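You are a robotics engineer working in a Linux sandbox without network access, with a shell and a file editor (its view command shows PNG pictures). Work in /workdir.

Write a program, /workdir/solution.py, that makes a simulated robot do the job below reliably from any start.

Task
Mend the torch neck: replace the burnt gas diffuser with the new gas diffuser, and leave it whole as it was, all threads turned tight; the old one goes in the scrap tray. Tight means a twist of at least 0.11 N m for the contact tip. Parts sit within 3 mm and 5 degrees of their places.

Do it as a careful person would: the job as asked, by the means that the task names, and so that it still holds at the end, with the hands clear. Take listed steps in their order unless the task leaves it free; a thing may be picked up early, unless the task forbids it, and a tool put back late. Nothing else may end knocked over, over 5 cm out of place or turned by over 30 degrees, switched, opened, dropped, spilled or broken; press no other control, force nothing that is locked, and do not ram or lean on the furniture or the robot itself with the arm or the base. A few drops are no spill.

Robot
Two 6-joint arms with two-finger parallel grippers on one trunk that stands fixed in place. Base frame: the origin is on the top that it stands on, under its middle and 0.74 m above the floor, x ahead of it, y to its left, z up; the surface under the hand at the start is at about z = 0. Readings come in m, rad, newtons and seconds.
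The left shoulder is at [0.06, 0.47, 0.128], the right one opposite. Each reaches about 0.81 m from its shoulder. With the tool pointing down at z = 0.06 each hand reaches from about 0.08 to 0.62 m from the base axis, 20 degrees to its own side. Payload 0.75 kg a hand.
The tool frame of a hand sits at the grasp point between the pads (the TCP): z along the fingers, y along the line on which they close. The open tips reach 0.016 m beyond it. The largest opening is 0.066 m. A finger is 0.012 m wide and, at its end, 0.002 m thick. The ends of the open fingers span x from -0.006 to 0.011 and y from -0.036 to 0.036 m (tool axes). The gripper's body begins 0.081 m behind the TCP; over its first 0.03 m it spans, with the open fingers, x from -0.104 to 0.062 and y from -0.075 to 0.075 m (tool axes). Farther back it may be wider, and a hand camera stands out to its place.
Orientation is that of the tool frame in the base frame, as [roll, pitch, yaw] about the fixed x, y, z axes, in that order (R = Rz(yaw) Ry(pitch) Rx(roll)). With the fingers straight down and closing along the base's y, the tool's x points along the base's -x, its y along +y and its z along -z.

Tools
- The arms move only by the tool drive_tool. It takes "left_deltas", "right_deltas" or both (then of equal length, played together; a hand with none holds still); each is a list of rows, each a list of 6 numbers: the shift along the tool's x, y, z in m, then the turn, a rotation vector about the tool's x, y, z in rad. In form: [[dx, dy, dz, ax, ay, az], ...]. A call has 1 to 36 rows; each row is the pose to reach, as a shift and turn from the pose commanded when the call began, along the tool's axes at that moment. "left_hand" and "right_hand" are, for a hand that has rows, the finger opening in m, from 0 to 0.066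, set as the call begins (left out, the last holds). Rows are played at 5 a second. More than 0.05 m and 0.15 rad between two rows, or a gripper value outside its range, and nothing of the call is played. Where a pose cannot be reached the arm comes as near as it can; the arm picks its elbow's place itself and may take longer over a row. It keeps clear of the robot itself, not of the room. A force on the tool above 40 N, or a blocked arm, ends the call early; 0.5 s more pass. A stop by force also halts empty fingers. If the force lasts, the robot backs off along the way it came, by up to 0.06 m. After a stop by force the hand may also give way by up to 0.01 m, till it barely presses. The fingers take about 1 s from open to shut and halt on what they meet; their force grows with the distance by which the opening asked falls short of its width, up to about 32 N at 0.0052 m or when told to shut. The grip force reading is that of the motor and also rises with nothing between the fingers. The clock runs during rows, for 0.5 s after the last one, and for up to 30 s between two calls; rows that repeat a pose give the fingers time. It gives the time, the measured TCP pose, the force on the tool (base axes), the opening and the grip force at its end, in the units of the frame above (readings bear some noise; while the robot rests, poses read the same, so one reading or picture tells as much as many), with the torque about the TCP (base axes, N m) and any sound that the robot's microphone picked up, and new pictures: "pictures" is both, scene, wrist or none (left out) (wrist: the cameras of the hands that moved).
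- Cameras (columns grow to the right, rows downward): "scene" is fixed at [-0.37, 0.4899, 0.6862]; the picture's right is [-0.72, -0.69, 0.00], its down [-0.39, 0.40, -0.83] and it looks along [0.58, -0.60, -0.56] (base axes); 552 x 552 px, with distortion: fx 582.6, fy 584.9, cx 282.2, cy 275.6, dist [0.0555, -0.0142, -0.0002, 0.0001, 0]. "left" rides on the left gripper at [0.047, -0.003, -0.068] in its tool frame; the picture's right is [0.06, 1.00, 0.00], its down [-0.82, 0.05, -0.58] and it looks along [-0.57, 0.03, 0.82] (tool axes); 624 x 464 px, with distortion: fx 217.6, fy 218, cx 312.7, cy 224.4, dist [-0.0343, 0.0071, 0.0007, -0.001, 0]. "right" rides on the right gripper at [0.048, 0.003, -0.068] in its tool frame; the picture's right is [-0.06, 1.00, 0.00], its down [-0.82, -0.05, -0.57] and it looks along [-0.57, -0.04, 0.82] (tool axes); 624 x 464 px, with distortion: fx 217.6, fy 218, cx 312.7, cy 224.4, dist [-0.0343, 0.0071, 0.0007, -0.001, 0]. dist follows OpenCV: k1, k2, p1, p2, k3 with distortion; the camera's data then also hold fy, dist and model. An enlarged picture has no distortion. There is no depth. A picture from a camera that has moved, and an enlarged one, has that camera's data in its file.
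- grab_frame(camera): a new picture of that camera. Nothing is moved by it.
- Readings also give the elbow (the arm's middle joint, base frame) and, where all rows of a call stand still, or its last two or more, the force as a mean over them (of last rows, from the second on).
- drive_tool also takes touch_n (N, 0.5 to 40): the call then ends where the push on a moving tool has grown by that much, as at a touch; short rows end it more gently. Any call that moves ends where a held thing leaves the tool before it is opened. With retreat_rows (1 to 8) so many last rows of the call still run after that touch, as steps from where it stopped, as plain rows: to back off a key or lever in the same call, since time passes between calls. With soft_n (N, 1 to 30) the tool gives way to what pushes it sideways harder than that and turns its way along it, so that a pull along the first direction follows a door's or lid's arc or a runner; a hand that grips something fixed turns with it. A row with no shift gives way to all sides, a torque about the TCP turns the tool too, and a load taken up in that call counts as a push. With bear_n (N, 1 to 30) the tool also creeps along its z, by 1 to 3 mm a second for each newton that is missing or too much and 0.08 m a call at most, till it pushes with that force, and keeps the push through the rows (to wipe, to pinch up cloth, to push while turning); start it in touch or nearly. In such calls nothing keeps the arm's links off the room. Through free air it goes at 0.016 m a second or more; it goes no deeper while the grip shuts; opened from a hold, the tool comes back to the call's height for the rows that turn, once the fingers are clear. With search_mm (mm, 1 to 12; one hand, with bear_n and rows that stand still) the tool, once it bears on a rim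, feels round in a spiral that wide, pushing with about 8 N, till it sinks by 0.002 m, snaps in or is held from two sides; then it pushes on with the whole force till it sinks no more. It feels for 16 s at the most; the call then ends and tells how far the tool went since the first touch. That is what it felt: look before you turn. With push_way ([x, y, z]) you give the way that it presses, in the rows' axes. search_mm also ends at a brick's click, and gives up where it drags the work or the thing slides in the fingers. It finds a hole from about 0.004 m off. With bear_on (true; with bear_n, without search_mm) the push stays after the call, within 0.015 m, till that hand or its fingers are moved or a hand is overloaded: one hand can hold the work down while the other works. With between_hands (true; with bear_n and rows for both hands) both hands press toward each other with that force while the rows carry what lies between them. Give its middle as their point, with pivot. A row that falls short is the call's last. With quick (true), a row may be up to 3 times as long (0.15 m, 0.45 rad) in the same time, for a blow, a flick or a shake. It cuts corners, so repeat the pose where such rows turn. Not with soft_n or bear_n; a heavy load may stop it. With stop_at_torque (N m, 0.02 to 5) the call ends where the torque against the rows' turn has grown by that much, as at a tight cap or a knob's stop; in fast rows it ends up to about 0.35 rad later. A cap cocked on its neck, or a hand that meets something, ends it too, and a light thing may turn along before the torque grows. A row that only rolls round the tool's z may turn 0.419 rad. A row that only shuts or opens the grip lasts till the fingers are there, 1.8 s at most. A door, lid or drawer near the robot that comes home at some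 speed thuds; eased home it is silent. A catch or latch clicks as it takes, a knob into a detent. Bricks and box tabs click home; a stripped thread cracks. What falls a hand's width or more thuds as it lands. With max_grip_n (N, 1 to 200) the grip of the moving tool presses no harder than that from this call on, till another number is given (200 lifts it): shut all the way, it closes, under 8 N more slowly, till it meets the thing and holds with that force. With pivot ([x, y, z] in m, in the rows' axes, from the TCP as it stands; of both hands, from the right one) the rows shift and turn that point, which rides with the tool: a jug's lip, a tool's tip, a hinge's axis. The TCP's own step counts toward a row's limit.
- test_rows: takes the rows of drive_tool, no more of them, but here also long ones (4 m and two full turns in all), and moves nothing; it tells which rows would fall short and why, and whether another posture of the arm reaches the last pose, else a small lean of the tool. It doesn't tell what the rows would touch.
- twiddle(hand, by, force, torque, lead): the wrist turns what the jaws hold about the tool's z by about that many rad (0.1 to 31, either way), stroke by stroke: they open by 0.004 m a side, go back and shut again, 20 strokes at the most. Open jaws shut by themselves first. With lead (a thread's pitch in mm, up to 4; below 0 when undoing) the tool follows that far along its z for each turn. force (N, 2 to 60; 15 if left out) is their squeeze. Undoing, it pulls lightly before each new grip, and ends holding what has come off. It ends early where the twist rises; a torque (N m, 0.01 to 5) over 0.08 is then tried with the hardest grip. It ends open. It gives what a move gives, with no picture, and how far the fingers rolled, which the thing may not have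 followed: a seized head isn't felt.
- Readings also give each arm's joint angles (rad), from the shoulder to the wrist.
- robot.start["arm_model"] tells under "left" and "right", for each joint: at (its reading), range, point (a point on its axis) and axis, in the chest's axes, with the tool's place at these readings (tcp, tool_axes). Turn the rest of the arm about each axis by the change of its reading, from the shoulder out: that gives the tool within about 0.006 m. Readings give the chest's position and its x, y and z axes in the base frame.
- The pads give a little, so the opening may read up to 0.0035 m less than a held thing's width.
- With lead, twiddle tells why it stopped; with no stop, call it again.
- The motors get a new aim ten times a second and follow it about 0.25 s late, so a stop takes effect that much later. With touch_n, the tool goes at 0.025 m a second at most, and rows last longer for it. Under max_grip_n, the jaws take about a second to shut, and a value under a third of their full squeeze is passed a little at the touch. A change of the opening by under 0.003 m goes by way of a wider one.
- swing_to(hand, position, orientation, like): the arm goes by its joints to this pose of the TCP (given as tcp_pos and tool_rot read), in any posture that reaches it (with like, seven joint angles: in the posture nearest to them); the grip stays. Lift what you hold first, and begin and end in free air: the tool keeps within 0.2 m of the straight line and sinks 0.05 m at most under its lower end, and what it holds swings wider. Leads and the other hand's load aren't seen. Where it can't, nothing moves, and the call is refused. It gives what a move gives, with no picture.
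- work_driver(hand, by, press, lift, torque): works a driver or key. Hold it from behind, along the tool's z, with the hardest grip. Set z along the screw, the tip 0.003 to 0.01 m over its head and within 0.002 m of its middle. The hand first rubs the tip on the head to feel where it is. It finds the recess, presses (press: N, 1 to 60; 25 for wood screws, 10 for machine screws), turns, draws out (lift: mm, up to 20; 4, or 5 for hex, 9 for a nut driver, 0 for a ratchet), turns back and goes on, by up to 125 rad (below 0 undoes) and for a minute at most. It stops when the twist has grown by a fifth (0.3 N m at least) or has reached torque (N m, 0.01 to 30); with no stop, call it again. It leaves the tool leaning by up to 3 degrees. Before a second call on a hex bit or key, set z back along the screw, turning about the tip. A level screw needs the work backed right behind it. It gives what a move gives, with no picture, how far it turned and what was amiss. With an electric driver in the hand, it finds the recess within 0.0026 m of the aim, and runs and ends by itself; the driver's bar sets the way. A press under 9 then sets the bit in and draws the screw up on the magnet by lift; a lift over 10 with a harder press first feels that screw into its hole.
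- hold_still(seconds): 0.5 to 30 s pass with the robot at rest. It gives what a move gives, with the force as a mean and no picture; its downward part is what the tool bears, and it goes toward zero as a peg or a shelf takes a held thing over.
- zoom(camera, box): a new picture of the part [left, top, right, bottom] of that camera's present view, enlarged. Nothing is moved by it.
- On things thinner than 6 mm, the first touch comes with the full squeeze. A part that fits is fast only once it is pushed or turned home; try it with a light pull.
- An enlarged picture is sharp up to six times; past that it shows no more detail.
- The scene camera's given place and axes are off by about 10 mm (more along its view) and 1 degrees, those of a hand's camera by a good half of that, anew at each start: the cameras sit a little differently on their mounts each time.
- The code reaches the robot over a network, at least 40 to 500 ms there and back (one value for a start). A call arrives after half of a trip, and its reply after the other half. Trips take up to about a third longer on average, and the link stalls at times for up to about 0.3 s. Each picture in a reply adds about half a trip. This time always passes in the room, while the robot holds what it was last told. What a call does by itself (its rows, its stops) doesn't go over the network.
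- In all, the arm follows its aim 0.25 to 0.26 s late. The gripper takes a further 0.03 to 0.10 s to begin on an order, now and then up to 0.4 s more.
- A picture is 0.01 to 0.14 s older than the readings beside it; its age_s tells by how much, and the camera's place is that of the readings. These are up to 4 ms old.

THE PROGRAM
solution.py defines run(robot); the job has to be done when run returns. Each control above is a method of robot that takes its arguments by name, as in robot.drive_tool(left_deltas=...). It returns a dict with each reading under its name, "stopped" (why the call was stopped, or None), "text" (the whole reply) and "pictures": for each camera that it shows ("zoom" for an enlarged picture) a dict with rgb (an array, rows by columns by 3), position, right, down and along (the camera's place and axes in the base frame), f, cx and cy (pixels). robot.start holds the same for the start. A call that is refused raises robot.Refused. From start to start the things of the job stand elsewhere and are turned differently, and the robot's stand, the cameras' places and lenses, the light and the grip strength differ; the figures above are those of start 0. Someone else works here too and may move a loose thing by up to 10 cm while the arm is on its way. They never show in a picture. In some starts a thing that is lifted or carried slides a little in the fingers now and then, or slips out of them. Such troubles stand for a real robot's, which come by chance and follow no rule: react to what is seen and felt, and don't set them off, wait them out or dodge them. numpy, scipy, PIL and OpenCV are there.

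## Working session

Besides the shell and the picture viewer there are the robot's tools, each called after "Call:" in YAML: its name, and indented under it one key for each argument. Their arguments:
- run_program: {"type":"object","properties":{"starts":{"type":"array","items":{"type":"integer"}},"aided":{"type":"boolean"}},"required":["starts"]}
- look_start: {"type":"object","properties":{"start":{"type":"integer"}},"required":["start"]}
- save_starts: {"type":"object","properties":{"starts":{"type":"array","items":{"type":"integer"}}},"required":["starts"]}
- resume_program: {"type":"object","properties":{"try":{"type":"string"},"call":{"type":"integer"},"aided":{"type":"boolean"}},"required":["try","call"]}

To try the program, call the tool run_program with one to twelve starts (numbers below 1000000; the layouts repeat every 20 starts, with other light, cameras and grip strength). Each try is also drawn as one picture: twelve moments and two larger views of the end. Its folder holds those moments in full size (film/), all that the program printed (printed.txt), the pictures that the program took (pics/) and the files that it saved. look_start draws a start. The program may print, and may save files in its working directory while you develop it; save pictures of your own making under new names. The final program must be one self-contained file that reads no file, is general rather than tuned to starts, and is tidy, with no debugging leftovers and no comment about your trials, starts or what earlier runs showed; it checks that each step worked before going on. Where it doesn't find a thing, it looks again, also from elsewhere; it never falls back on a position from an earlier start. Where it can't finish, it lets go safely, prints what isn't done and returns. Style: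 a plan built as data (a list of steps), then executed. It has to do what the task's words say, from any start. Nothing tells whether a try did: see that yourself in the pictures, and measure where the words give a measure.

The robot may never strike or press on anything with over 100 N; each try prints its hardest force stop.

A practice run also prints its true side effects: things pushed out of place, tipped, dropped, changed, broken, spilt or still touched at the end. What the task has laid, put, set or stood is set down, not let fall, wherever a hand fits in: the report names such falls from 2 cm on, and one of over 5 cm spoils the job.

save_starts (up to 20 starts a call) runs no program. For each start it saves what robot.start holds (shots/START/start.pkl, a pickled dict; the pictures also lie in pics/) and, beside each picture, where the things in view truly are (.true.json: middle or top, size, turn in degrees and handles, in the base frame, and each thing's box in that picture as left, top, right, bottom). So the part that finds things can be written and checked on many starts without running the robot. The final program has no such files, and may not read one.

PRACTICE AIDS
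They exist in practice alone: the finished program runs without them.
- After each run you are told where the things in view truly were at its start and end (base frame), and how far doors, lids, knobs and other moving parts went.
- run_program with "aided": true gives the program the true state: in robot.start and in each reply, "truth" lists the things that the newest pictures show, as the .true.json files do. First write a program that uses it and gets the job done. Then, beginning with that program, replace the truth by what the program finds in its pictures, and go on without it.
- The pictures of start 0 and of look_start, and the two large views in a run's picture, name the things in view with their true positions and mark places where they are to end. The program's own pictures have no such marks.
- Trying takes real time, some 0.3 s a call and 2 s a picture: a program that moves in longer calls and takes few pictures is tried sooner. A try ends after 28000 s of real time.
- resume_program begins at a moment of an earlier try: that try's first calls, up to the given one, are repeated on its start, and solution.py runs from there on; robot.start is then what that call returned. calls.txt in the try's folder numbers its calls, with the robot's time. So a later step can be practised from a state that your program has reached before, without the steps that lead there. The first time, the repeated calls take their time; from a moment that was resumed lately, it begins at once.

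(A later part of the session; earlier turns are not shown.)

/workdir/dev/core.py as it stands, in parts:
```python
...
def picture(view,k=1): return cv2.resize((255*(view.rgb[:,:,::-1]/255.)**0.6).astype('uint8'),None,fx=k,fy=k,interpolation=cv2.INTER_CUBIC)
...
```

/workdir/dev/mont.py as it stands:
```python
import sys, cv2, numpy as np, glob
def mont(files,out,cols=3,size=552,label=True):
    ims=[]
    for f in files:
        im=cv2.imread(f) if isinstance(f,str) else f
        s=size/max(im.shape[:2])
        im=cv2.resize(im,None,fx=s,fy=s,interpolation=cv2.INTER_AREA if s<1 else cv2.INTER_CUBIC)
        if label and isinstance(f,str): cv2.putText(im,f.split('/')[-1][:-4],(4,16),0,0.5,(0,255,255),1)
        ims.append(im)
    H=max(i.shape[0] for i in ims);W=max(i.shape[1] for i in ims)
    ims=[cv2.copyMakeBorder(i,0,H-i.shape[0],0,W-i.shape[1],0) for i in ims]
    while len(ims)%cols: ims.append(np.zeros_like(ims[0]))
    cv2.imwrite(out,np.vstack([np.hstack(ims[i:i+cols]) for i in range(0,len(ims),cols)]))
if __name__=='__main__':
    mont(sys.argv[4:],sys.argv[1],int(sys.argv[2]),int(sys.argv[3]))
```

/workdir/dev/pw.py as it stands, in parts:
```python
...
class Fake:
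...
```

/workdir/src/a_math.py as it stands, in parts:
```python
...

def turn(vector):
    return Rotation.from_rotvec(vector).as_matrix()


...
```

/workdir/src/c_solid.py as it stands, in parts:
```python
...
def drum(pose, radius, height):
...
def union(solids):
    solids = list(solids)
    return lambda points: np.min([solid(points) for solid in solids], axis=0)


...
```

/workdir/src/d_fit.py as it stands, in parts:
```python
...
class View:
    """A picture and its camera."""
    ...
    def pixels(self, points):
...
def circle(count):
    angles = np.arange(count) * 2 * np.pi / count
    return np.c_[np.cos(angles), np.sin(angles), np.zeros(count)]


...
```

```bash
cd /workdir; cat src/f_colour.py src/g_world.py; cat dev/core.py dev/pw.py
```

```text
# ---------------------------------------------------------------- finding things by their colour

def colour_masks(view):
    """Which pixels have which colour, judged against the green of the table."""
    red, green, blue = np.moveaxis(np.log(cv2.GaussianBlur(view.rgb, (0, 0), 0.6) + 5), -1, 0)
    tones = np.stack([red - green, blue - green, green], -1)
    table = (tones[..., 0] < -0.1) & (tones[..., 1] < -0.05) & (green > 3.3)
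    table[int(view.centre[1]):] &= table[:int(view.centre[1])].sum() < 5000
    red, blue, light = np.moveaxis(tones - (np.median(tones[table], 0) if table.any() else (-0.2, -0.2, 4.5)), -1, 0)
    return {'table': (np.abs(red) < 0.15) & (np.abs(blue) < 0.15) & (light > -0.9),
            'blue': (blue > 0.28) & (red < 0.3) & (light > -1.7) & (light < 0.1),
            'red': (red > 0.5) & (blue > -0.12) & (light > -2.2),
            'wood': (red > 0.33) & (red < 0.7) & (blue < 0) & (light > -0.45),
            'white': (red > 0.1) & (red < 0.36) & (blue > -0.02) & (light > 0.2),
            'brown': (red > 0.45) & (blue < -0.12) & (light > -1.9)}


def on_table(x, y, yaw=0.0):
    return frame(turn(np.multiply.outer(yaw, Z)), np.stack([x, y, 0 * x], -1))


def within_work_area(points):
    return (points[..., 0] > -0.2) & (points[..., 0] < 0.7) & (np.abs(points[..., 1]) < 0.45)


class Panel:
    """A coloured rectangle on a thing that stands on the table."""

    def __init__(self, colour, pose, half, rim):
        steps = np.linspace(-1, 1, 7)
        grid = np.array([(a, b, 0) for a in steps for b in steps])
        border = grid[np.abs(grid).max(1) == 1]
        half, rim = np.append(half, 0), np.array([rim, rim, 0])
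        self.colour, self.height, self.size = colour, pose[2, 3], half.max()
        self.inside = apply(pose, np.vstack([grid * (half - 0.4 * rim), border * (half - rim)]))
        self.outside = apply(pose, np.vstack([border * (half + 0.6 * rim), border * (half + 1.5 * rim)]))

    def score(self, views, places):
        poses, total = on_table(*places.T), 0
        for view in views:
            own, table = view.masks[self.colour].astype('f4'), view.masks['table']
            for points, sign in ((self.inside, 1), (self.outside, -0.7)):
                pixels = view.pixels(points @ np.swapaxes(poses[:, :3, :3], 1, 2) + poses[:, None, :3, 3])
                total = total + sign * (view.sample(own - table, pixels) * view.shows(pixels)).mean(1)
        return total

    def find(self, views):
        """The thing's pose, or None."""
        random, seeds = np.random.default_rng(0), [np.zeros((0, 3))]
        for view in views:
            pixels = np.argwhere(view.masks[self.colour])[:, ::-1].astype(float)
            if len(pixels):
                points = view.on_level(random.choice(pixels, 3000), self.height)
                seeds.append(points[within_work_area(points)][:1600 // len(views)])
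        places = np.vstack(seeds)
        if not len(places):
            return None
        places[:, 2] = random.uniform(-np.pi, np.pi, len(places))
        for step in range(10):
            best = places[np.argsort(-self.score(views, places))[:max(40 - 5 * step, 5)]]
            spread = np.array([self.size, self.size, 1.3]) * 0.3 * 0.7 ** step
            places = np.vstack([best, random.choice(best, 400) + random.normal(size=(400, 3)) * spread])
        place = best.mean(0) if np.ptp(best, axis=0).max() < 0.05 else best[0]
        seen = max(self.score([view], place[None])[0] for view in views)
        return on_table(*place) if seen > 0.75 else None


PLATE = Panel('blue', shift([0, 0, 0.008]), (0.04, 0.06), 0.012)
TRAY = Panel('red', shift([0, 0, 0.025]), (0.065, 0.05), 0.012)
BLOCK = Panel('wood', shift([0, 0, 0.02]), (0.045, 0.025), 0.01)
LEAFLET = Panel('white', shift([0, LF[0], 0.133]) @ spin(X, LF[1]), (0.21, LF[2]), 0.02)


# ---------------------------------------------------------------- what stands where, and room to move

class Part:
    """A part of the torch neck. Lengths are in m, heights on the part count from its foot."""

    def __init__(self, name, shape, colour, radius, length, grip, seat, mouth, mounted=True):
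        self.name, self.shape, self.colour, self.radius, self.length = name, shape, colour, radius, length
        self.grip = grip        # height at which it is gripped
        self.seat = seat        # height of its foot when it is on the torch
        self.mouth = mouth      # height of its foot when it is just free of the torch
        self.mounted = mounted
        self.pose = None        # None while it is in a hand or lost

    @property
    def opening(self):
        return 2 * self.radius + 0.018


def hand_balls(width):
    """Balls (middle in the tool frame, radius) that cover the hand and the room it needs."""
    balls = []
    for back, count in ((0.002, 2), (0.01, 2), (0.022, 2), (0.038, 2), (0.056, 3), (0.076, 3)):
        thick, half = min(0.001 + 0.25 * back, 0.013), 0.005 + 0.28 * back
        for x in 0.004 - 0.06 * back + np.linspace(-1, 1, count) * (half - 0.8 * thick):
            balls += [(x, side * (width / 2 + thick), FINGER_END - back, thick + 0.002 + 0.06 * back) for side in (1, -1)]
    balls += [(x, y, -0.092, 0.028) for x in (-0.008, 0.008) for y in np.linspace(-0.063, 0.063, 5)]
    balls += [(0, 0, z, 0.045) for z in (-0.13, -0.17, -0.21)]
    balls += [(0.055, 0, -0.082, 0.022), (-0.05, 0, -0.13, 0.03), (-0.088, 0.01, -0.124, 0.038), (-0.088, -0.01, -0.124, 0.038)]
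    return np.array(balls)


def arm_balls(arm, q, width, load=True):
    """Middles and radii of the balls that cover an arm in postures q."""
    _, fore, tool = arm.chain.links(q + arm.offset)
    hand = hand_balls(width)
    if load and arm.held:
        part = arm.held
        spine = apply(arm.in_hand, np.outer(np.linspace(0.2, 0.8, 4) * part.length, Z))
        hand = np.vstack([hand, np.c_[spine, np.full(4, part.radius + 0.003)]])
    limb = np.c_[np.outer(np.linspace(0, 0.26, 6), Z), np.full(6, 0.055)]
    middles = [balls[:, :3] @ np.swapaxes(pose[..., :3, :3], -1, -2) + pose[..., None, :3, 3]
               for pose, balls in ((tool, hand), (fore, limb))]
    return np.concatenate(middles, -2), np.r_[hand[:, 3], limb[:, 3]]


def leaflet_solid(points):
    x, y, z = np.moveaxis(points, -1, 0)
    return np.max([np.abs(x) - 0.21, 0.485 * z - 0.874 * (y + 0.096), 0.17 * z + 0.985 * (y - 0.096), z - 0.265], axis=0) - 0.006


def tray_solid(points):
    outer = box(shift(Z * 0.015), [0.067, 0.052, 0.015])(points)
    return np.maximum(outer, -box(shift(Z * 0.1), [0.052, 0.037, 0.097])(points))


class World:
    TRUNK = union([drum(np.eye(4), 0.052, 0.045), rod([0, 0, 0.05], [-0.01, 0, 0.07], 0.04),
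                   rod([0, 0, 0.05], [-0.2, 0, 0.6], 0.032)])
    TORCH = union([box(shift([0, 0.055, 0.004]), [0.04, 0.06, 0.009]), rod([0, 0, 0.1], [0, 0.08, 0.02], 0.014),
                   box(shift([0, 0.05, 0.047]) @ spin(X, np.pi / 4), [0.025, 0.024, 0.024]),
                   rod([0, 0, 0.1], [0, 0, 0.12], 0.0135), rod([0, 0, 0.13], [0, 0, 0.165], 0.0105)])
    FURNITURE = {'tray': (TRAY, tray_solid), 'leaflet': (LEAFLET, leaflet_solid),
                 'block': (BLOCK, box(shift(Z * 0.01), [0.048, 0.028, 0.01]))}

    def __init__(self, arms):
        self.arms, self.torch, self.places = arms, None, {}
        self.parts = {part.name: part for part in (
            Part('shroud', shroud_shape(), 'brown', 0.0134, 0.078, 0.045, 0.132, 0.208),
            Part('tip', tip_shape(), 'brown', 0.007, 0.042, 0.018, 0.166, 0.174),
            Part('burnt diffuser', diffuser_shape(RED), 'brown', 0.01, 0.024, 0.014, 0.15, 0.174),
            Part('new diffuser', diffuser_shape(BRIGHT), 'white', 0.01, 0.024, 0.014, 0.15, 0.174, mounted=False))}

    def seat(self, part):
        return self.torch @ shift(Z * part.seat)

    def torch_shape(self, without=None):
        shape = stand_shape() + neck_shape()
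        if self.parts['shroud'].mounted:
            return shape if without is self.parts['shroud'] else shape + self.parts['shroud'].shape.at(shift(Z * 0.132))
        for part in self.parts.values():
            if part.mounted and part is not without:
                shape += part.shape.at(inverse(self.torch) @ part.pose)
        return shape + stud_shape()

    def things(self, without=None):
        """The solids on the table."""
        solids = [World.TRUNK, placed(self.torch, World.TORCH)]
        solids += [placed(pose, self.FURNITURE[name][1]) for name, pose in self.places.items()]
        return solids + [drum(part.pose, part.radius, part.length) for part in self.parts.values()
                         if part.pose is not None and part is not without]

    def obstacles(self, arm, without=None):
        """Everything that this arm has to keep clear of."""
        solids = self.things(without) + [lambda points: np.minimum(points[..., 2], 0.6 - np.abs(points[..., 1]))]
        for other in self.arms:
            if other is not arm:
                upper, fore, tool = other.chain.links(other.q)
                wrist, palm = apply(tool, -0.2 * Z), apply(tool, -0.1 * Z)
                solids += [rod(upper[:3, 3] * [1, 1, 0], upper[:3, 3], 0.115), rod(fore[:3, 3], wrist, 0.05),
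                           rod(palm, apply(tool, -0.13 * Z), 0.115), rod(palm, apply(tool, 0.02 * Z), 0.05)]
        return union(solids + [rod(arm.chain.shoulder * [1, 1, -1], arm.chain.shoulder * [1, 1, 0], 0.115)])

    def room(self, arm, q, width, without=None, load=True):
        """The least gap between the arm in postures q and anything else."""
        middles, radii = arm_balls(arm, q, width, load)
        return (self.obstacles(arm, without)(middles) - radii).min(-1)

    def route(self, arm, goal, without=None):
        """Postures that lead from the present one to the goal, well clear of everything."""
        random, start = np.random.default_rng(0), arm.q
        ends = np.array([start, goal])
        end_room = self.room(arm, ends, arm.width, without)
        routes = [ends]
        for _ in range(300):
            share = np.sort(random.uniform(-0.2, 1.2, random.integers(1, 3))).clip(0, 1)
            vias = arm.chain.tool(start + np.outer(share, goal - start))
            inward = unit((arm.chain.shoulder - vias[:, :3, 3]) * [1, 1, 0])
            vias[:, :3, 3] += random.uniform(0.2, 1) * (inward * random.uniform(0, 0.25, (len(share), 1))
                                                        + Z * random.uniform(0, 0.3, (len(share), 1))
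                                                        + random.normal(0, 0.04, (len(share), 3)))
            routes.append(np.vstack([start, np.clip(arm.chain.solve(vias), arm.chain.LOW, arm.chain.HIGH), goal]))
        weights = np.array([0.45, 0.45, 0.35, 0.12, 0.2, 0.08])
        best = (-np.inf, None)
        for corners in sorted(routes, key=lambda c: norm(np.diff(c, axis=0) * weights, axis=1).sum()):
            path = np.vstack([np.linspace(a, b, int(norm((b - a) * weights) / 0.015) + 2)[1:]
                              for a, b in zip(corners, corners[1:])])
            wanted = np.minimum((end_room + 0.2 * norm((path[:, None] - ends) * weights, axis=-1)).min(1), 0.025)
            spare = (self.room(arm, path, arm.width, without) - wanted).min()
            best = max(best, (spare, path), key=lambda entry: entry[0])
            if spare > -0.002:
                break
        if best[0] < -0.015:
            raise Trouble(f'no clear way for the {arm.side} arm')
        return best[1]


TILTS = np.radians([-60, -45, -30, -15, 0, 15, 25, 35, 45, 60])
HEADINGS = np.radians(np.arange(0, 360, 15))
PAD = np.array([0.004, 0, 0.011])   # the point between the finger ends through which a part's axis runs


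def hold(part, tilt):
    """The pose of a part in the tool frame when it is gripped with the tool tilted from its axis."""
    return shift(PAD) @ spin(Y, np.pi + tilt) @ shift(-Z * part.grip)


def stances(world, arm, part, pose, in_hand, rise):
    """For each way of holding a part (rows) and each turn of it about its axis (columns): the tool's
    pose when the part is at `pose`, and a mark for it that is below zero where it will not do."""
    tools = pose @ spin(Z, HEADINGS) @ inverse(in_hand)[:, None]
    q = arm.joints_for(shift(np.outer(np.linspace(0, rise, 3), Z))[:, None, None] @ tools)
    ease = arm.chain.ease(q).min(0)
    marks = np.minimum(ease / 0.25, 1)
    usable = ease > 0
    middles, radii = arm_balls(arm, q[:, usable], part.opening, load=False)
    gaps = world.obstacles(arm, part)(middles) - radii
    room = (gaps / np.interp(radii, [0.004, 0.025], [0.004, 0.025])).min((0, 2))
    marks[usable] = np.minimum(marks[usable], room) * (1 - 0.06 * np.abs(q[0][usable][:, [3, 5]]).sum(1))
    return tools, marks
import glob, sys, pickle, time
from lib import load, Log, SH, orient, azim, rpy, truth
from mont import mont
for _f in sorted(glob.glob('/workdir/src/[a-z]_*.py')): exec(compile(open(_f).read(),_f,'exec'))
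np.set_printoptions(precision=3, suppress=True, linewidth=200)
def picture(view,k=1): return cv2.resize((255*(view.rgb[:,:,::-1]/255.)**0.6).astype('uint8'),None,fx=k,fy=k,interpolation=cv2.INTER_CUBIC)
def draw(view,shape,pose,k=1,im=None,others=(),text=''):
    im=picture(view,k) if im is None else im; o=Outline(view,shape,pose,others)
    if len(o.points):
        m,ok=o.match(2)
        for (u,v),g in zip((o.pixels+.5)*k-.5,ok&(abs(m)<1)): cv2.circle(im,(int(u*16),int(v*16)),20,(0,255,255) if g else (255,0,255),-1,cv2.LINE_AA,4)
    cv2.putText(im,text,(4,18),0,0.6,(255,255,0),2); return im
def pics(run):
    L=load(glob.glob(f'/workdir/runs/{run:03d}_*')[0]); return L
from core import *
TT=pickle.load(open('/workdir/dev/truths.pkl','rb'))
class Fake:
    def __init__(s,i): s.start=pickle.load(open(f'/workdir/shots/{i}/start.pkl','rb'))
def make(i):
    r=Fake(i); A=[Arm(r,h) for h in ('left','right')]; W=World(A); T=TT[i]; P=lambda n:on_table(*np.array(T[n]['centre'][:2]),np.radians(T[n]['yaw']))
    W.torch=on_table(*np.array(T['gas shroud']['centre'][:2])); W.places={'tray':P('scrap tray'),'leaflet':P('leaflet'),'block':P('tip block')}
    for p in W.parts.values(): p.pose=W.seat(p)
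    W.parts['new diffuser'].pose=P('gas diffuser')
    for a in A: a.q=a.chain.solve(shift([0.22,0.4*np.sign(a.chain.shoulder[1]),0.22])@spin(Y,np.pi))
    return W,A
if __name__=='__main__':
  for i in range(20):
    W,A=make(i); t=time.time(); out=f'{i:2d} '
    for a in A:
        q=a.joints_for(shift(W.torch[:3,3]+Z*np.array([[0.194],[0.215]]))@frame(orient(azim(a.side,W.torch[:3,3])))); out+=f'| {a.side[0]} tip {a.chain.ease(q).min():.2f} '
        p=W.parts['shroud']; H=np.array([hold(p,t) for t in TILTS]); m=stances(W,a,p,p.pose,H,0.095)[1].max(1); out+=f'sh {m.max():.1f}@{np.degrees(TILTS[m.argmax()]):.0f} '
        for k in ('shroud','tip'): W.parts[k].pose=None
        b=W.parts['burnt diffuser']; H=np.array([hold(b,t) for t in TILTS]); m1=stances(W,a,b,b.pose,H,0.04)[1].max(1); m2=stances(W,a,b,W.places['tray']@shift(Z*0.004),H,0.05)[1].max(1)
        p=W.parts['new diffuser']; m3=stances(W,a,p,p.pose,H,0.04)[1].max(1)
        for nm,m in (('old',m1),('tray',np.minimum(m1,m2)),('get',m3),('new',np.minimum(m1,m3))): out+=f'{nm} {m.max():.1f}@{np.degrees(TILTS[m.argmax()]):.0f} ' if m.max()>0 else f'{nm} - '
        for k in ('shroud','tip'): W.parts[k].pose=W.seat(W.parts[k])
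    print(out)
  print(time.time()-t)
  ims=[]
  for i in (0,11):
    v=View(Fake(i).start['pictures']['scene']); im=picture(v); g=np.random.default_rng(0).uniform([-.3,-.1,0],[.1,.1,.7],(400000,3)); g=g[abs(World.TRUNK(g))<0.001]
    for u in v.pixels(g): cv2.circle(im,tuple(u.astype(int)),0,(0,255,255),-1)
    ims.append(im)
  mont(ims,'a.png',2,450)
```

```bash
cd /workdir; python - <<'E'
import re
s=open('src/a_math.py').read()
s=s.replace("""def turn(vector):
    return Rotation.from_rotvec(vector).as_matrix()""","""def turn(vector):
    vector = np.array(vector, float)
    return Rotation.from_rotvec(vector.reshape(-1, 3)).as_matrix().reshape(vector.shape + (3,))""")
open('src/a_math.py','w').write(s)
E
cd dev; python pw.py; cat lib.py sv.py ba2.py; cat ../solution.py
```

```text
 0 | l tip -0.25 sh 0.9@45 old 1.0@15 tray 0.5@15 get 0.7@25 new 0.7@25 | r tip 0.50 sh 0.9@45 old 1.0@0 tray 0.2@15 get 0.7@-15 new 0.7@-15 
 1 | l tip -0.25 sh 0.9@45 old 1.0@15 tray 0.5@15 get 0.8@45 new 0.8@45 | r tip 0.46 sh 0.9@45 old 1.0@0 tray 0.2@15 get 0.9@-30 new 0.9@-30 
 2 | l tip -0.12 sh 0.9@45 old 1.0@15 tray 0.5@15 get 0.9@45 new 0.9@45 | r tip 0.22 sh 0.9@45 old 1.0@15 tray - get 1.0@-30 new 0.9@15 
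 3 | l tip -0.25 sh 0.9@45 old 1.0@15 tray 0.5@15 get 0.7@45 new 0.7@45 | r tip 0.46 sh 0.9@45 old 1.0@0 tray - get 0.9@-30 new 0.9@-30 
 4 | l tip 0.46 sh 0.9@45 old 1.0@0 tray 0.5@0 get 1.0@0 new 1.0@0 | r tip 0.04 sh 0.9@45 old 1.0@15 tray 0.1@-15 get 1.0@0 new 0.9@15 
 5 | l tip -0.06 sh 0.9@45 old 1.0@15 tray 0.5@15 get - new - | r tip 0.52 sh 0.9@45 old 1.0@0 tray 0.1@25 get 1.0@-15 new 1.0@0 
 6 | l tip 0.33 sh 0.9@45 old 1.0@0 tray 0.5@0 get 0.7@-30 new 0.7@-30 | r tip 0.40 sh 0.9@45 old 1.0@0 tray - get 0.9@-30 new 0.9@-30 
 7 | l tip 0.43 sh 0.9@45 old 1.0@0 tray 0.5@0 get 0.5@15 new 0.5@15 | r tip -0.25 sh 0.9@45 old 1.0@15 tray - get - new - 
 8 | l tip 0.37 sh 0.9@45 old 1.0@0 tray 0.5@0 get 0.4@-15 new 0.4@-15 | r tip 0.42 sh 0.9@45 old 1.0@0 tray 0.1@25 get 0.9@-30 new 0.9@-30 
 9 | l tip -0.25 sh 1.0@45 old 1.0@25 tray 0.2@25 get 1.0@15 new 1.0@25 | r tip 0.34 sh 0.9@45 old 1.0@0 tray - get 1.0@0 new 1.0@0 
10 | l tip -0.25 sh 0.9@45 old 1.0@15 tray 0.5@15 get 0.9@-15 new 0.8@-15 | r tip 0.47 sh 0.9@45 old 1.0@0 tray 0.1@25 get 0.9@-15 new 0.9@-15 
11 | l tip -0.25 sh 0.9@45 old 1.0@15 tray 0.5@15 get 0.3@45 new 0.3@45 | r tip 0.47 sh 0.9@45 old 1.0@0 tray - get 0.9@-30 new 0.9@-30 
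12 | l tip -0.25 sh 0.9@45 old 1.0@15 tray 0.5@15 get 1.0@0 new 1.0@15 | r tip 0.47 sh 0.9@45 old 1.0@0 tray 0.1@-15 get 0.6@45 new 0.6@45 
13 | l tip 0.39 sh 0.9@45 old 1.0@0 tray 0.5@0 get 0.9@35 new 0.9@35 | r tip 0.44 sh 0.9@45 old 1.0@0 tray - get 1.0@-15 new 1.0@0 
14 | l tip 0.43 sh 0.9@45 old 1.0@0 tray 0.5@0 get 1.0@-15 new 1.0@0 | r tip -0.25 sh 0.9@45 old 1.0@15 tray - get 1.0@15 new 1.0@15 
15 | l tip -0.25 sh 0.9@45 old 1.0@15 tray 0.5@15 get 0.6@-15 new 0.6@-15 | r tip 0.46 sh 0.9@45 old 1.0@0 tray 0.1@25 get 0.9@-30 new 0.9@-30 
16 | l tip -0.25 sh 0.9@45 old 1.0@15 tray 0.5@15 get 0.6@0 new 0.4@15 | r tip 0.51 sh 0.9@45 old 1.0@0 tray 0.1@25 get 0.9@15 new 0.9@15 
17 | l tip 0.43 sh 0.9@45 old 1.0@0 tray 0.5@0 get 1.0@15 new 1.0@15 | r tip -0.25 sh 0.9@45 old 1.0@15 tray 0.3@15 get 1.0@15 new 1.0@15 
18 | l tip -0.25 sh 0.9@45 old 1.0@15 tray 0.5@15 get 0.3@-15 new 0.3@-15 | r tip 0.51 sh 0.9@45 old 1.0@0 tray 0.2@15 get 0.9@-15 new 0.9@-15 
19 | l tip -0.25 sh 1.0@45 old 1.0@25 tray 0.2@25 get 1.0@0 new 0.9@25 | r tip 0.34 sh 0.9@45 old 1.0@0 tray 0.5@0 get 1.0@0 new 1.0@0 
0.14971566200256348
import numpy as np, pickle, os, cv2
from scipy.spatial.transform import Rotation as Rot
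np.set_printoptions(precision=4, suppress=True, linewidth=200)
def rpy(r): return Rot.from_euler('xyz', r).as_matrix()
def rv(v): return Rot.from_rotvec(v).as_matrix()
def lg(R): return Rot.from_matrix(R).as_rotvec()
SH={'left':np.array([0.06,0.47,0.128]),'right':np.array([0.06,-0.47,0.128])}
def orient(az, tilt=0., roll=0.):
    u=np.array([np.cos(az),np.sin(az),0]); Z=np.array([0,0,1.])
    z=np.sin(tilt)*u-np.cos(tilt)*Z; x=-np.cos(tilt)*u-np.sin(tilt)*Z
    return np.c_[x,np.cross(z,x),z]@rv([0,0,roll])
def azim(h,p): d=np.array(p)-SH[h]; return np.arctan2(d[1],d[0])
class Log:
    def __init__(s,robot):
        s.r=robot; s.n=0; s.start=robot.start; s.Refused=robot.Refused
        os.makedirs('log',exist_ok=True); s.save('start',{},robot.start)
    def save(s,name,kw,r):
        r=dict(r)
        r['pictures']={c:{k:(cv2.imencode('.jpg',v[:,:,::-1],[1,97])[1] if k=='rgb' else v) for k,v in p.items()} for c,p in (r.get('pictures') or {}).items()}
        with open('log/all.pkl','ab') as f: pickle.dump((s.n,name,kw,r),f)
        s.n+=1
    def __getattr__(s,name):
        def f(**kw):
            r=getattr(s.r,name)(**kw); s.save(name,kw,r); return r
        return f
def load(run):
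    out=[]
    with open(f'{run}/log/all.pkl','rb') as f:
        while True:
            try: e=pickle.load(f)
            except EOFError: break
            for p in e[3]['pictures'].values(): p['rgb']=cv2.imdecode(p['rgb'],1)[:,:,::-1].copy()
            out.append(e)
    return out
def project(p,X):
    d=np.atleast_2d(X)-p['position']; x=d@p['right']/(d@p['along']); y=d@p['down']/(d@p['along'])
    if 'dist' in p:
        k1,k2,p1,p2,k3=p['dist']; r2=x*x+y*y; k=1+k1*r2+k2*r2**2
        x,y=x*k+2*p1*x*y+p2*(r2+2*x*x), y*k+p1*(r2+2*y*y)+2*p2*x*y
    return np.c_[p['cx']+p['f']*x,p['cy']+p.get('fy',p['f'])*y]
class Bot:
    def __init__(s,robot):
        s.r=Log(robot); s.last=dict(robot.start)
    def pose(s,h): return np.array(s.last[h+'_tcp_pos']), rpy(s.last[h+'_tool_rot'])
    def upd(s,r): s.last.update(r); return r
    def show(s,h,tag=''):
        l=s.last; print(tag,h,'t',l['t'],'p',l[h+'_tcp_pos'],'rot',l[h+'_tool_rot'],'F',l[h+'_wrist_force'],'M',l[h+'_moment'],'w',l[h+'_width'],l[h+'_finger_force'],'q',l[h+'_joint angles'],'stop',l['stopped'])
    def rel(s,h,dp,dr=(0,0,0),step=0.02,hold=0,n=None,**kw):
        p,R=s.pose(h); dp=R.T@np.array(dp,float); dr=R.T@np.array(dr,float)
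        n=n or max(1,int(np.ceil(max(np.linalg.norm(dp)/step,np.linalg.norm(dr)/0.12))))
        n=min(n,36-hold)
        rows=[[float(x) for x in np.r_[dp,dr]*min(1,(i+1)/n)] for i in range(n+hold)]
        return s.upd(s.r.drive_tool(**{h+'_deltas':rows},**kw))
    def go(s,h,p1,R1,it=1,**kw):
        for i in range(it):
            p,R=s.pose(h); r=s.rel(h,np.array(p1)-p,lg(R1@R.T),**kw)
            p,R=s.pose(h); print('   go err mm',(p-p1)*1e3,'deg',np.degrees(lg(R@R1.T)),r['stopped'])
        return r
    def grip(s,h,w,n=2,**kw):
        return s.upd(s.r.drive_tool(**{h+'_deltas':[[0.]*6]*n,h+'_hand':w},**kw))
    def frame(s,c): return s.r.grab_frame(camera=c)['pictures'][c]
    def zoom(s,c,uv,half):
        W,H=(552,552) if c=='scene' else (624,464)
        hy=half*H/W
        u=np.clip(uv[0],half,W-half); v=np.clip(uv[1],hy,H-hy)
        return s.r.zoom(camera=c,box=[int(round(x)) for x in (u-half,v-hy,u+half,v+hy)])['pictures']['zoom']
def truth(r,name):
    for t in r['truth']:
        if t['name']==name and 'centre' in t: return t
from core import *
import json
def survey_log(i): return load(f'/workdir/runs/{17+i//10:03d}_start{i}')
def truths(i,L):
    T={}
    for e in L:
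        for t in e[3].get('truth',[]) or []:
            if 'centre' in t: T[t['name']]=t
    return T
if __name__=='__main__':
    TT={i:truths(i,survey_log(i)) for i in range(20)}; pickle.dump(TT,open('truths.pkl','wb'))
    print({i:[k for k in ('leaflet','tip block','scrap tray','gas diffuser') if k not in T] for i,T in TT.items()})
    ims=[]
    for i in (0,5,9,13):
        ims+=[picture(View(list(e[3]['pictures'].values())[0])) for e in survey_log(i) if e[1]=='grab_frame'][:4]
    mont(ims,'a.png',4,400)
from core import *
import core
def bundle(groups,keys,rounds=5,sig=3.0,verbose=True,reaches=None):
    """groups: dict(items=[(view,make_shape,others)],pose,pivot,spread,guess)"""
    G0=dict(G)
    for g in groups: g.setdefault('guess',g['pose'])
    for rd in range(rounds):
        reach=(reaches or [6,4,3,2,2,2,2,2])[rd]; D=[]
        for g in groups:
            rows=[]
            for v,mk,oth in g['items']:
                o=Outline(v,mk(),g['pose'],oth)
                if not len(o.points): continue
                m,ok=o.match(reach*(1 if v.f[0]>400 else 0.7))
                Jx=o.offsets(np.array([g['pivot']@from_row(1e-3*np.array(g['spread'])*e)@inverse(g['pivot']) for e in np.eye(6)])).T/1e-3; Jg=[]
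                for k in keys:
                    for d in (1e-4,-1e-4):
                        G[k]+=d; o2=Outline(v,mk(),g['pose'],oth); G[k]-=d
                        if len(o2.points)==len(o.points): break
                    Jg.append(((o2.pixels-o.pixels)*o.normals).sum(1)/d if len(o2.points)==len(o.points) else 0*m)
                rows.append(np.c_[m,Jx,np.array(Jg).T][ok])
            sp=np.array(g['spread']); x0=as_row(inverse(g['pivot'])@g['pose']@inverse(g['guess'])@g['pivot'])/np.where(sp>0,sp,1e9)
            D.append((np.vstack(rows),x0))
        dx=np.zeros((len(D),6)); dg=np.zeros(len(keys)); g0=np.array([G[k]-G0[k] for k in keys])
        for s in np.geomspace(reach,0.6,7):
            S=np.eye(len(keys))/sig**2; b=-g0/sig**2; keep=[]
            for (A,x0),x in zip(D,dx):
                m,Jx,Jg=A[:,0],A[:,1:7],A[:,7:]; r=m-Jx@x-Jg@dg; w=0.5/(1+(r/s)**2)**2/max(s,1)**2
                Hxx=np.linalg.inv(Jx.T@(Jx*w[:,None])+np.eye(6)); Hxg=Jx.T@(Jg*w[:,None]); bx=Jx.T@(w*m)-x0
                S+=Jg.T@(Jg*w[:,None])-Hxg.T@Hxx@Hxg; b+=Jg.T@(w*m)-Hxg.T@Hxx@bx; keep.append((Hxx,Hxg,bx))
            dg=np.linalg.solve(S,b); dx=np.array([H@(bx-Hg@dg) for H,Hg,bx in keep])
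        r=np.concatenate([A[:,0]-A[:,1:7]@x-A[:,7:]@dg for (A,_),x in zip(D,dx)])
        for k,d in zip(keys,dg): G[k]+=d
        for g,x in zip(groups,dx): g['pose']=g['pivot']@from_row(x*g['spread'])@inverse(g['pivot'])@g['pose']
        if verbose: print(rd,'med',np.median(abs(r)).round(3),'in',(abs(r)<1).mean().round(3))
    print(', '.join(f"{k}={G[k]:.2f}" for k in keys)); print('sd',np.sqrt(np.diag(np.linalg.inv(S))).round(2))
import sys; sys.path.insert(0,'/workdir/dev')
from core import *
def run(robot):
    r=Log(robot); A={h:Arm(r,h) for h in ('left','right')}; down=spin(Y,np.pi); L,R=A['left'],A['right']
    L.follow([L.joints_for(frame(orient(-1.35,1.0),[0.13,0.16,0.3]))])
    for w,yaw in ((0.045,0),(0.045,np.pi/2),(0.02,np.pi/2)):
        R.fingers(w); R.line(shift([0.2,-0.16,0.27])@spin(Z,yaw+0.2)@down,step=0.03)
        v=View(r.grab_frame(camera='left')['pictures']['left']); u=v.pixels(apply(R.read,[0,0,-0.1]))
        z=View(r.zoom(camera='left',box=[int(x) for x in (u[0]-135,u[1]-100,u[0]+135,u[1]+100)])['pictures']['zoom'])
        pickle.dump((z.rgb,z.pose,z.f,z.centre,R.read),open(f'g{r.n}.pkl','wb'))
    for p in ([0.0,-0.05,0.3],[0.05,0.0,0.2],[0.07,0.0,0.03],[0.1,0.0,0.03]):
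        R.aim=R.aim; way=inverse(R.chain.tool(R.aim))@frame(orient(1.57,0),p)
        print(p,r.test_rows(right_deltas=[list(as_row(way))])['text'][:300])
```

View /workdir/dev/a.png

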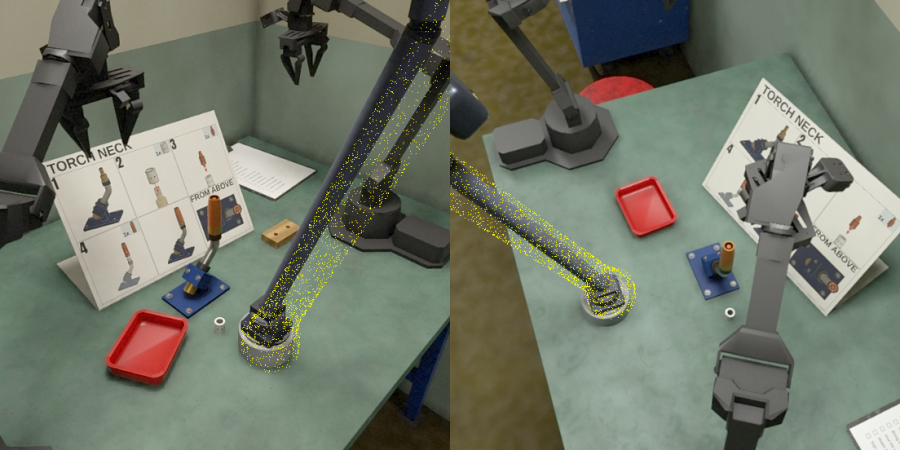

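```bash
cd /workdir/dev; cat > t.py <<'E'
from pw import *
S=union([drum(np.eye(4), 0.047, 0.035), rod([0, 0, 0.04], [-0.005, 0, 0.065], 0.033),rod([0, 0, 0.05], [-0.14, 0, 0.6], 0.024)])
ims=[]
for i in (0,11,5,7,9,13):
    v=View(Fake(i).start['pictures']['scene']); im=picture(v); g=np.random.default_rng(0).uniform([-.3,-.1,0],[.1,.1,.7],(200000,3)); g=g[abs(S(g))<0.001]
    for u in v.pixels(g): cv2.circle(im,tuple(u.astype(int)),0,(0,255,255),-1)
    ims.append(im)
mont(ims,'a.png',3,400)
E
python t.py
```

```text
(no output)
```

View /workdir/dev/a.png

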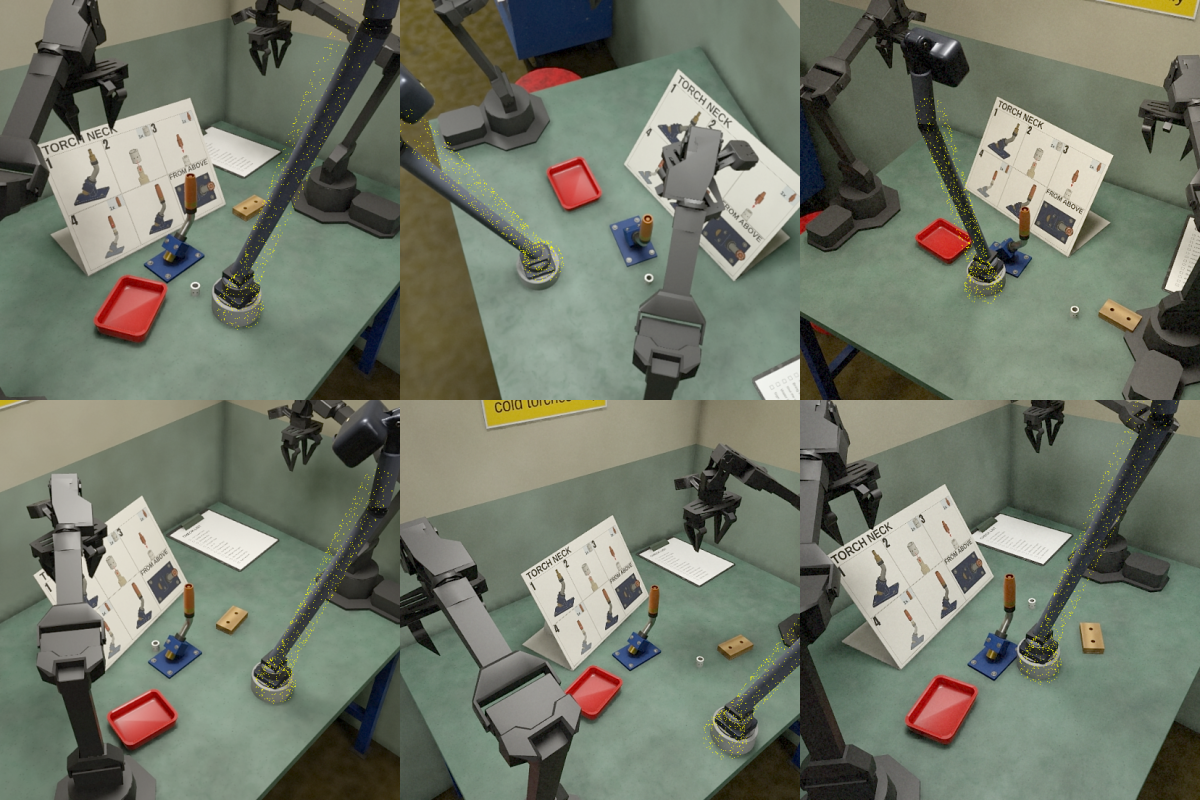

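```bash
cd /workdir/dev; sed -i 's/rod(\[0, 0, 0.05\], \[-0.2, 0, 0.6\], 0.032)/rod([0, 0, 0.05], [-0.16, 0, 0.6], 0.03)/' ../src/g_world.py; cat g5.py g6.py g7.py fb.py; ls ../runs; cat ../runs/017_start0/solution.py 2>/dev/null | head -40; ls ../runs/017_start0
```

```text
import sys; sys.path.insert(0,'dev')
from ba import *
from mont import mont
fits=[(p,R,c,both) for p,R,c in pickle.load(open('dev/fits1.pkl','rb'))]
G=ba(fits,G,['px','py','pc','bx','by','br','sr','st','si','sz','tr','tz'],4)
T=np.array([.24,-.06,0])
for pics,R,c,m in fits: print(np.degrees(lg(R@camR(pics[0]).T)),(c+T-pics[0]['position'])*1e3)
ims=[]
for i in range(20):
    s=pickle.load(open(f'shots/{i}/start.pkl','rb')); row=[]
    for h in ('left','right'):
        p=s['pictures'][h]; R=rpy(s[h+'_tool_rot'])
        if i<8: print(i,h,R.T@(p['position']-s[h+'_tcp_pos']),(R.T@camR(p))[:,2],(R.T@camR(p))[:,0],p['f'],p['cx'],p['cy'],p['rgb'].shape)
        ims.append((255*(p['rgb'][130:290,170:450,::-1]/255.)**.6).astype('uint8'))
mont(ims[:24],'dev/a.png',6,280)
import sys; sys.path.insert(0,'dev')
from ba import *
from mont import mont
from functools import partial
L=load('runs/005_start1'); Zs=[]
for i,(n,name,kw,r) in enumerate(L):
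    if name=='drive_tool': last=r
    if name=='zoom' and len(Zs)<4: Zs.append((r['pictures']['zoom'],last))
R0=np.linalg.svd(np.array([[-0.06,0.9982,0],[-0.8165,-0.049,-0.5752],[-0.5743,-0.0345,0.8179]]).T); R0=R0[0]@R0[2]
c0=np.array([0.0474-0.0049,0.0019,-0.0693+0.0052])
# manual line fit from polygon points
pts={0.025:dict(b=[(129.9,457.4),(566.1,457.4),(163.1,255.9),(502.6,230.9)],o=[(-0.4,190.6),(623.4,133.4),(121.4,131.4),(528.4,101.4)]),0.008:dict(b=[(258.4,457.4),(431.1,457.4),(279.1,249.1),(385.1,238.9)],o=[(-0.4,261.1),(623.4,201.6),(245.9,122.6),(400.9,109.9)])}
g=dict(GF); z=Zs[2][0]; free=['bx','by','ox','oy','th']
def res(x):
    g.update({k:v*1e-3 for k,v in zip(free,x)}); out=[]
    for w,d in pts.items():
        E=fingers(w,None,g)[0]; uv=pix(z,(E[:,:3]-c0-x[5:8]*1e-3)@R0)
        for key,o in (('b',15),('o',31)):
            for k,q in enumerate(d[key]):
                a,b=uv[o+(47 if k%2==0 else 0)],uv[o+15+(47 if k%2==0 else 0)]; t=(b-a)/np.linalg.norm(b-a); out.append(t[0]*(q[1]-a[1])-t[1]*(q[0]-a[0]))
    return np.r_[out,x[5:8]*3]
s=least_squares(res,[0,1,7,12,1.4,0,0,0]); print(s.x,s.fun.round(1))
fits=[([z],R0,c0,partial(fingers,r['right_width'])) for z,r in Zs[2:]]
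ims=[]
for z,r in Zs:
    m=partial(fingers,r['right_width'],G=g); R,c,rr=fit([z],m,R0,c0,(8,5,3),prior=(0.003,0.01)); print(np.degrees(lg(R@R0.T)),c*1e3,np.median(abs(rr))); ims.append(draw(z,m,R,c))
mont(ims,'dev/a.png',2,624); print(g)
import sys; sys.path.insert(0,'dev')
from ctl0 import *
L=load(sys.argv[1]); T=np.array([0.24,-0.06,0]); h='right'; az=azim(h,T); Rc=orient(az); P=T+Z*0.26; pc=P.copy(); R=None
f=lambda a,k=1:' '.join(f'{v:6.{k}f}' for v in a)
for n,name,kw,r in L:
    if name=='grab_frame' and R is None:
        p=r['pictures'][h]; R=coarse(p,both,camR(p),p['position']-T); R,c,_=fit([p],both,R,p['position']-T,(16,12,8))
    if name=='drive_tool':
        pc=pc+Rc@kw['right_deltas'][-1][:3]
        if r['pictures']: Rr=rpy(r[h+'_tool_rot']); print('mount',Rr.T@(r['pictures'][h]['position']-r[h+'_tcp_pos']),np.degrees(lg(Rr.T@camR(r['pictures'][h])@RM[h].T)))
    if h+'_tcp_pos' in r: last=r
    if name=='zoom':
        z=r['pictures']['zoom']; R,c,res=fit([z],both,R,c,(16,8,5,3),prior=(1,1))
        Rt=R@RM[h].T; pt=c+T-Rt@CM[h]; Rz=camR(z)@RM[h].T; pz=z['position']-Rz@CM[h]
        print(f'{n:3d} cmd',f(Rc.T@(pc-P)*1e3),'| read',f(Rc.T@(last[h+'_tcp_pos']-P)*1e3),'| pic',f(Rc.T@(pz-P)*1e3),'| true-pic',f(Rc.T@(pt-pz)*1e3),f(np.degrees(Rc.T@lg(Rt@Rz.T)),2),'|',f(Rc.T@last[h+'_wrist_force'],0))
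from sv import *
def finger_views(i):
    L=survey_log(i); out={}; st=L[0][3]
    for h in SH:
        tool=frame(rpy(st[h+'_tool_rot']),st[h+'_tcp_pos']); M=inverse(tool)@View(st['pictures'][h]).pose; vs=[]
        for e in L:
            if h+'_width' in e[3]: w=e[3][h+'_width']
            if e[1]=='zoom' and e[2]['camera']==h:
                z=View(e[3]['pictures']['zoom']); vs.append((z,w))
            if e[1]=='grab_frame' and e[2]['camera']==h: fr=View(e[3]['pictures'][h])
        for z,w in vs: z.turn=np.degrees(turn_vector(fr.pose[:3,:3].T@z.pose[:3,:3])); z.pose=M.copy()
        out[h]=vs
    return out
if __name__=='__main__':
    ims=[]
    for i in (1,7,12):
        for z,w in finger_views(i)['right']:
            f=Fit([z],fingers_shape(w),np.eye(4),z.pose,[.004]*3+[.012]*3); print(i,w,z.turn,z.f,z.centre,round(f.support,2),as_row(f.pose)*1e3); ims.append(draw(z,f.shape,f.pose))
    mont(ims,'a.png',3,520)
002_start1
003_start0
004_start1
005_start1
006_start1
007_start1
008_start1
009_start1
010_start1
011_start1
012_start15
013_start1
014_start1
015_start1
016_start1
017_start0
017_start1
017_start2
017_start3
017_start4
017_start5
017_start6
017_start7
017_start8
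017_start9
018_start10
018_start11
018_start12
018_start13
018_start14
018_start15
018_start16
018_start17
018_start18
018_start19
019_start1
import sys; sys.path.insert(0,'/workdir/dev')
from core import *
def run(robot):
    r=Log(robot); A={h:Arm(r,h) for h in ('left','right')}; down=spin(Y,np.pi)
    for x in (0.26,0.08):
        for h,a in A.items(): a.line(shift([x,0.14*np.sign(a.chain.shoulder[1]),0.335])@down,step=0.03)
        for h in A: r.grab_frame(camera=h)
    for h,a in A.items():
        for w in (0.05,0.012):
            a.fingers(w); r.zoom(camera=h,box=[312-90,215-67,312+90,215+67])
    r.grab_frame(camera='scene')
calls.txt
film
film.png
log
pics
printed.txt
solution.py
```

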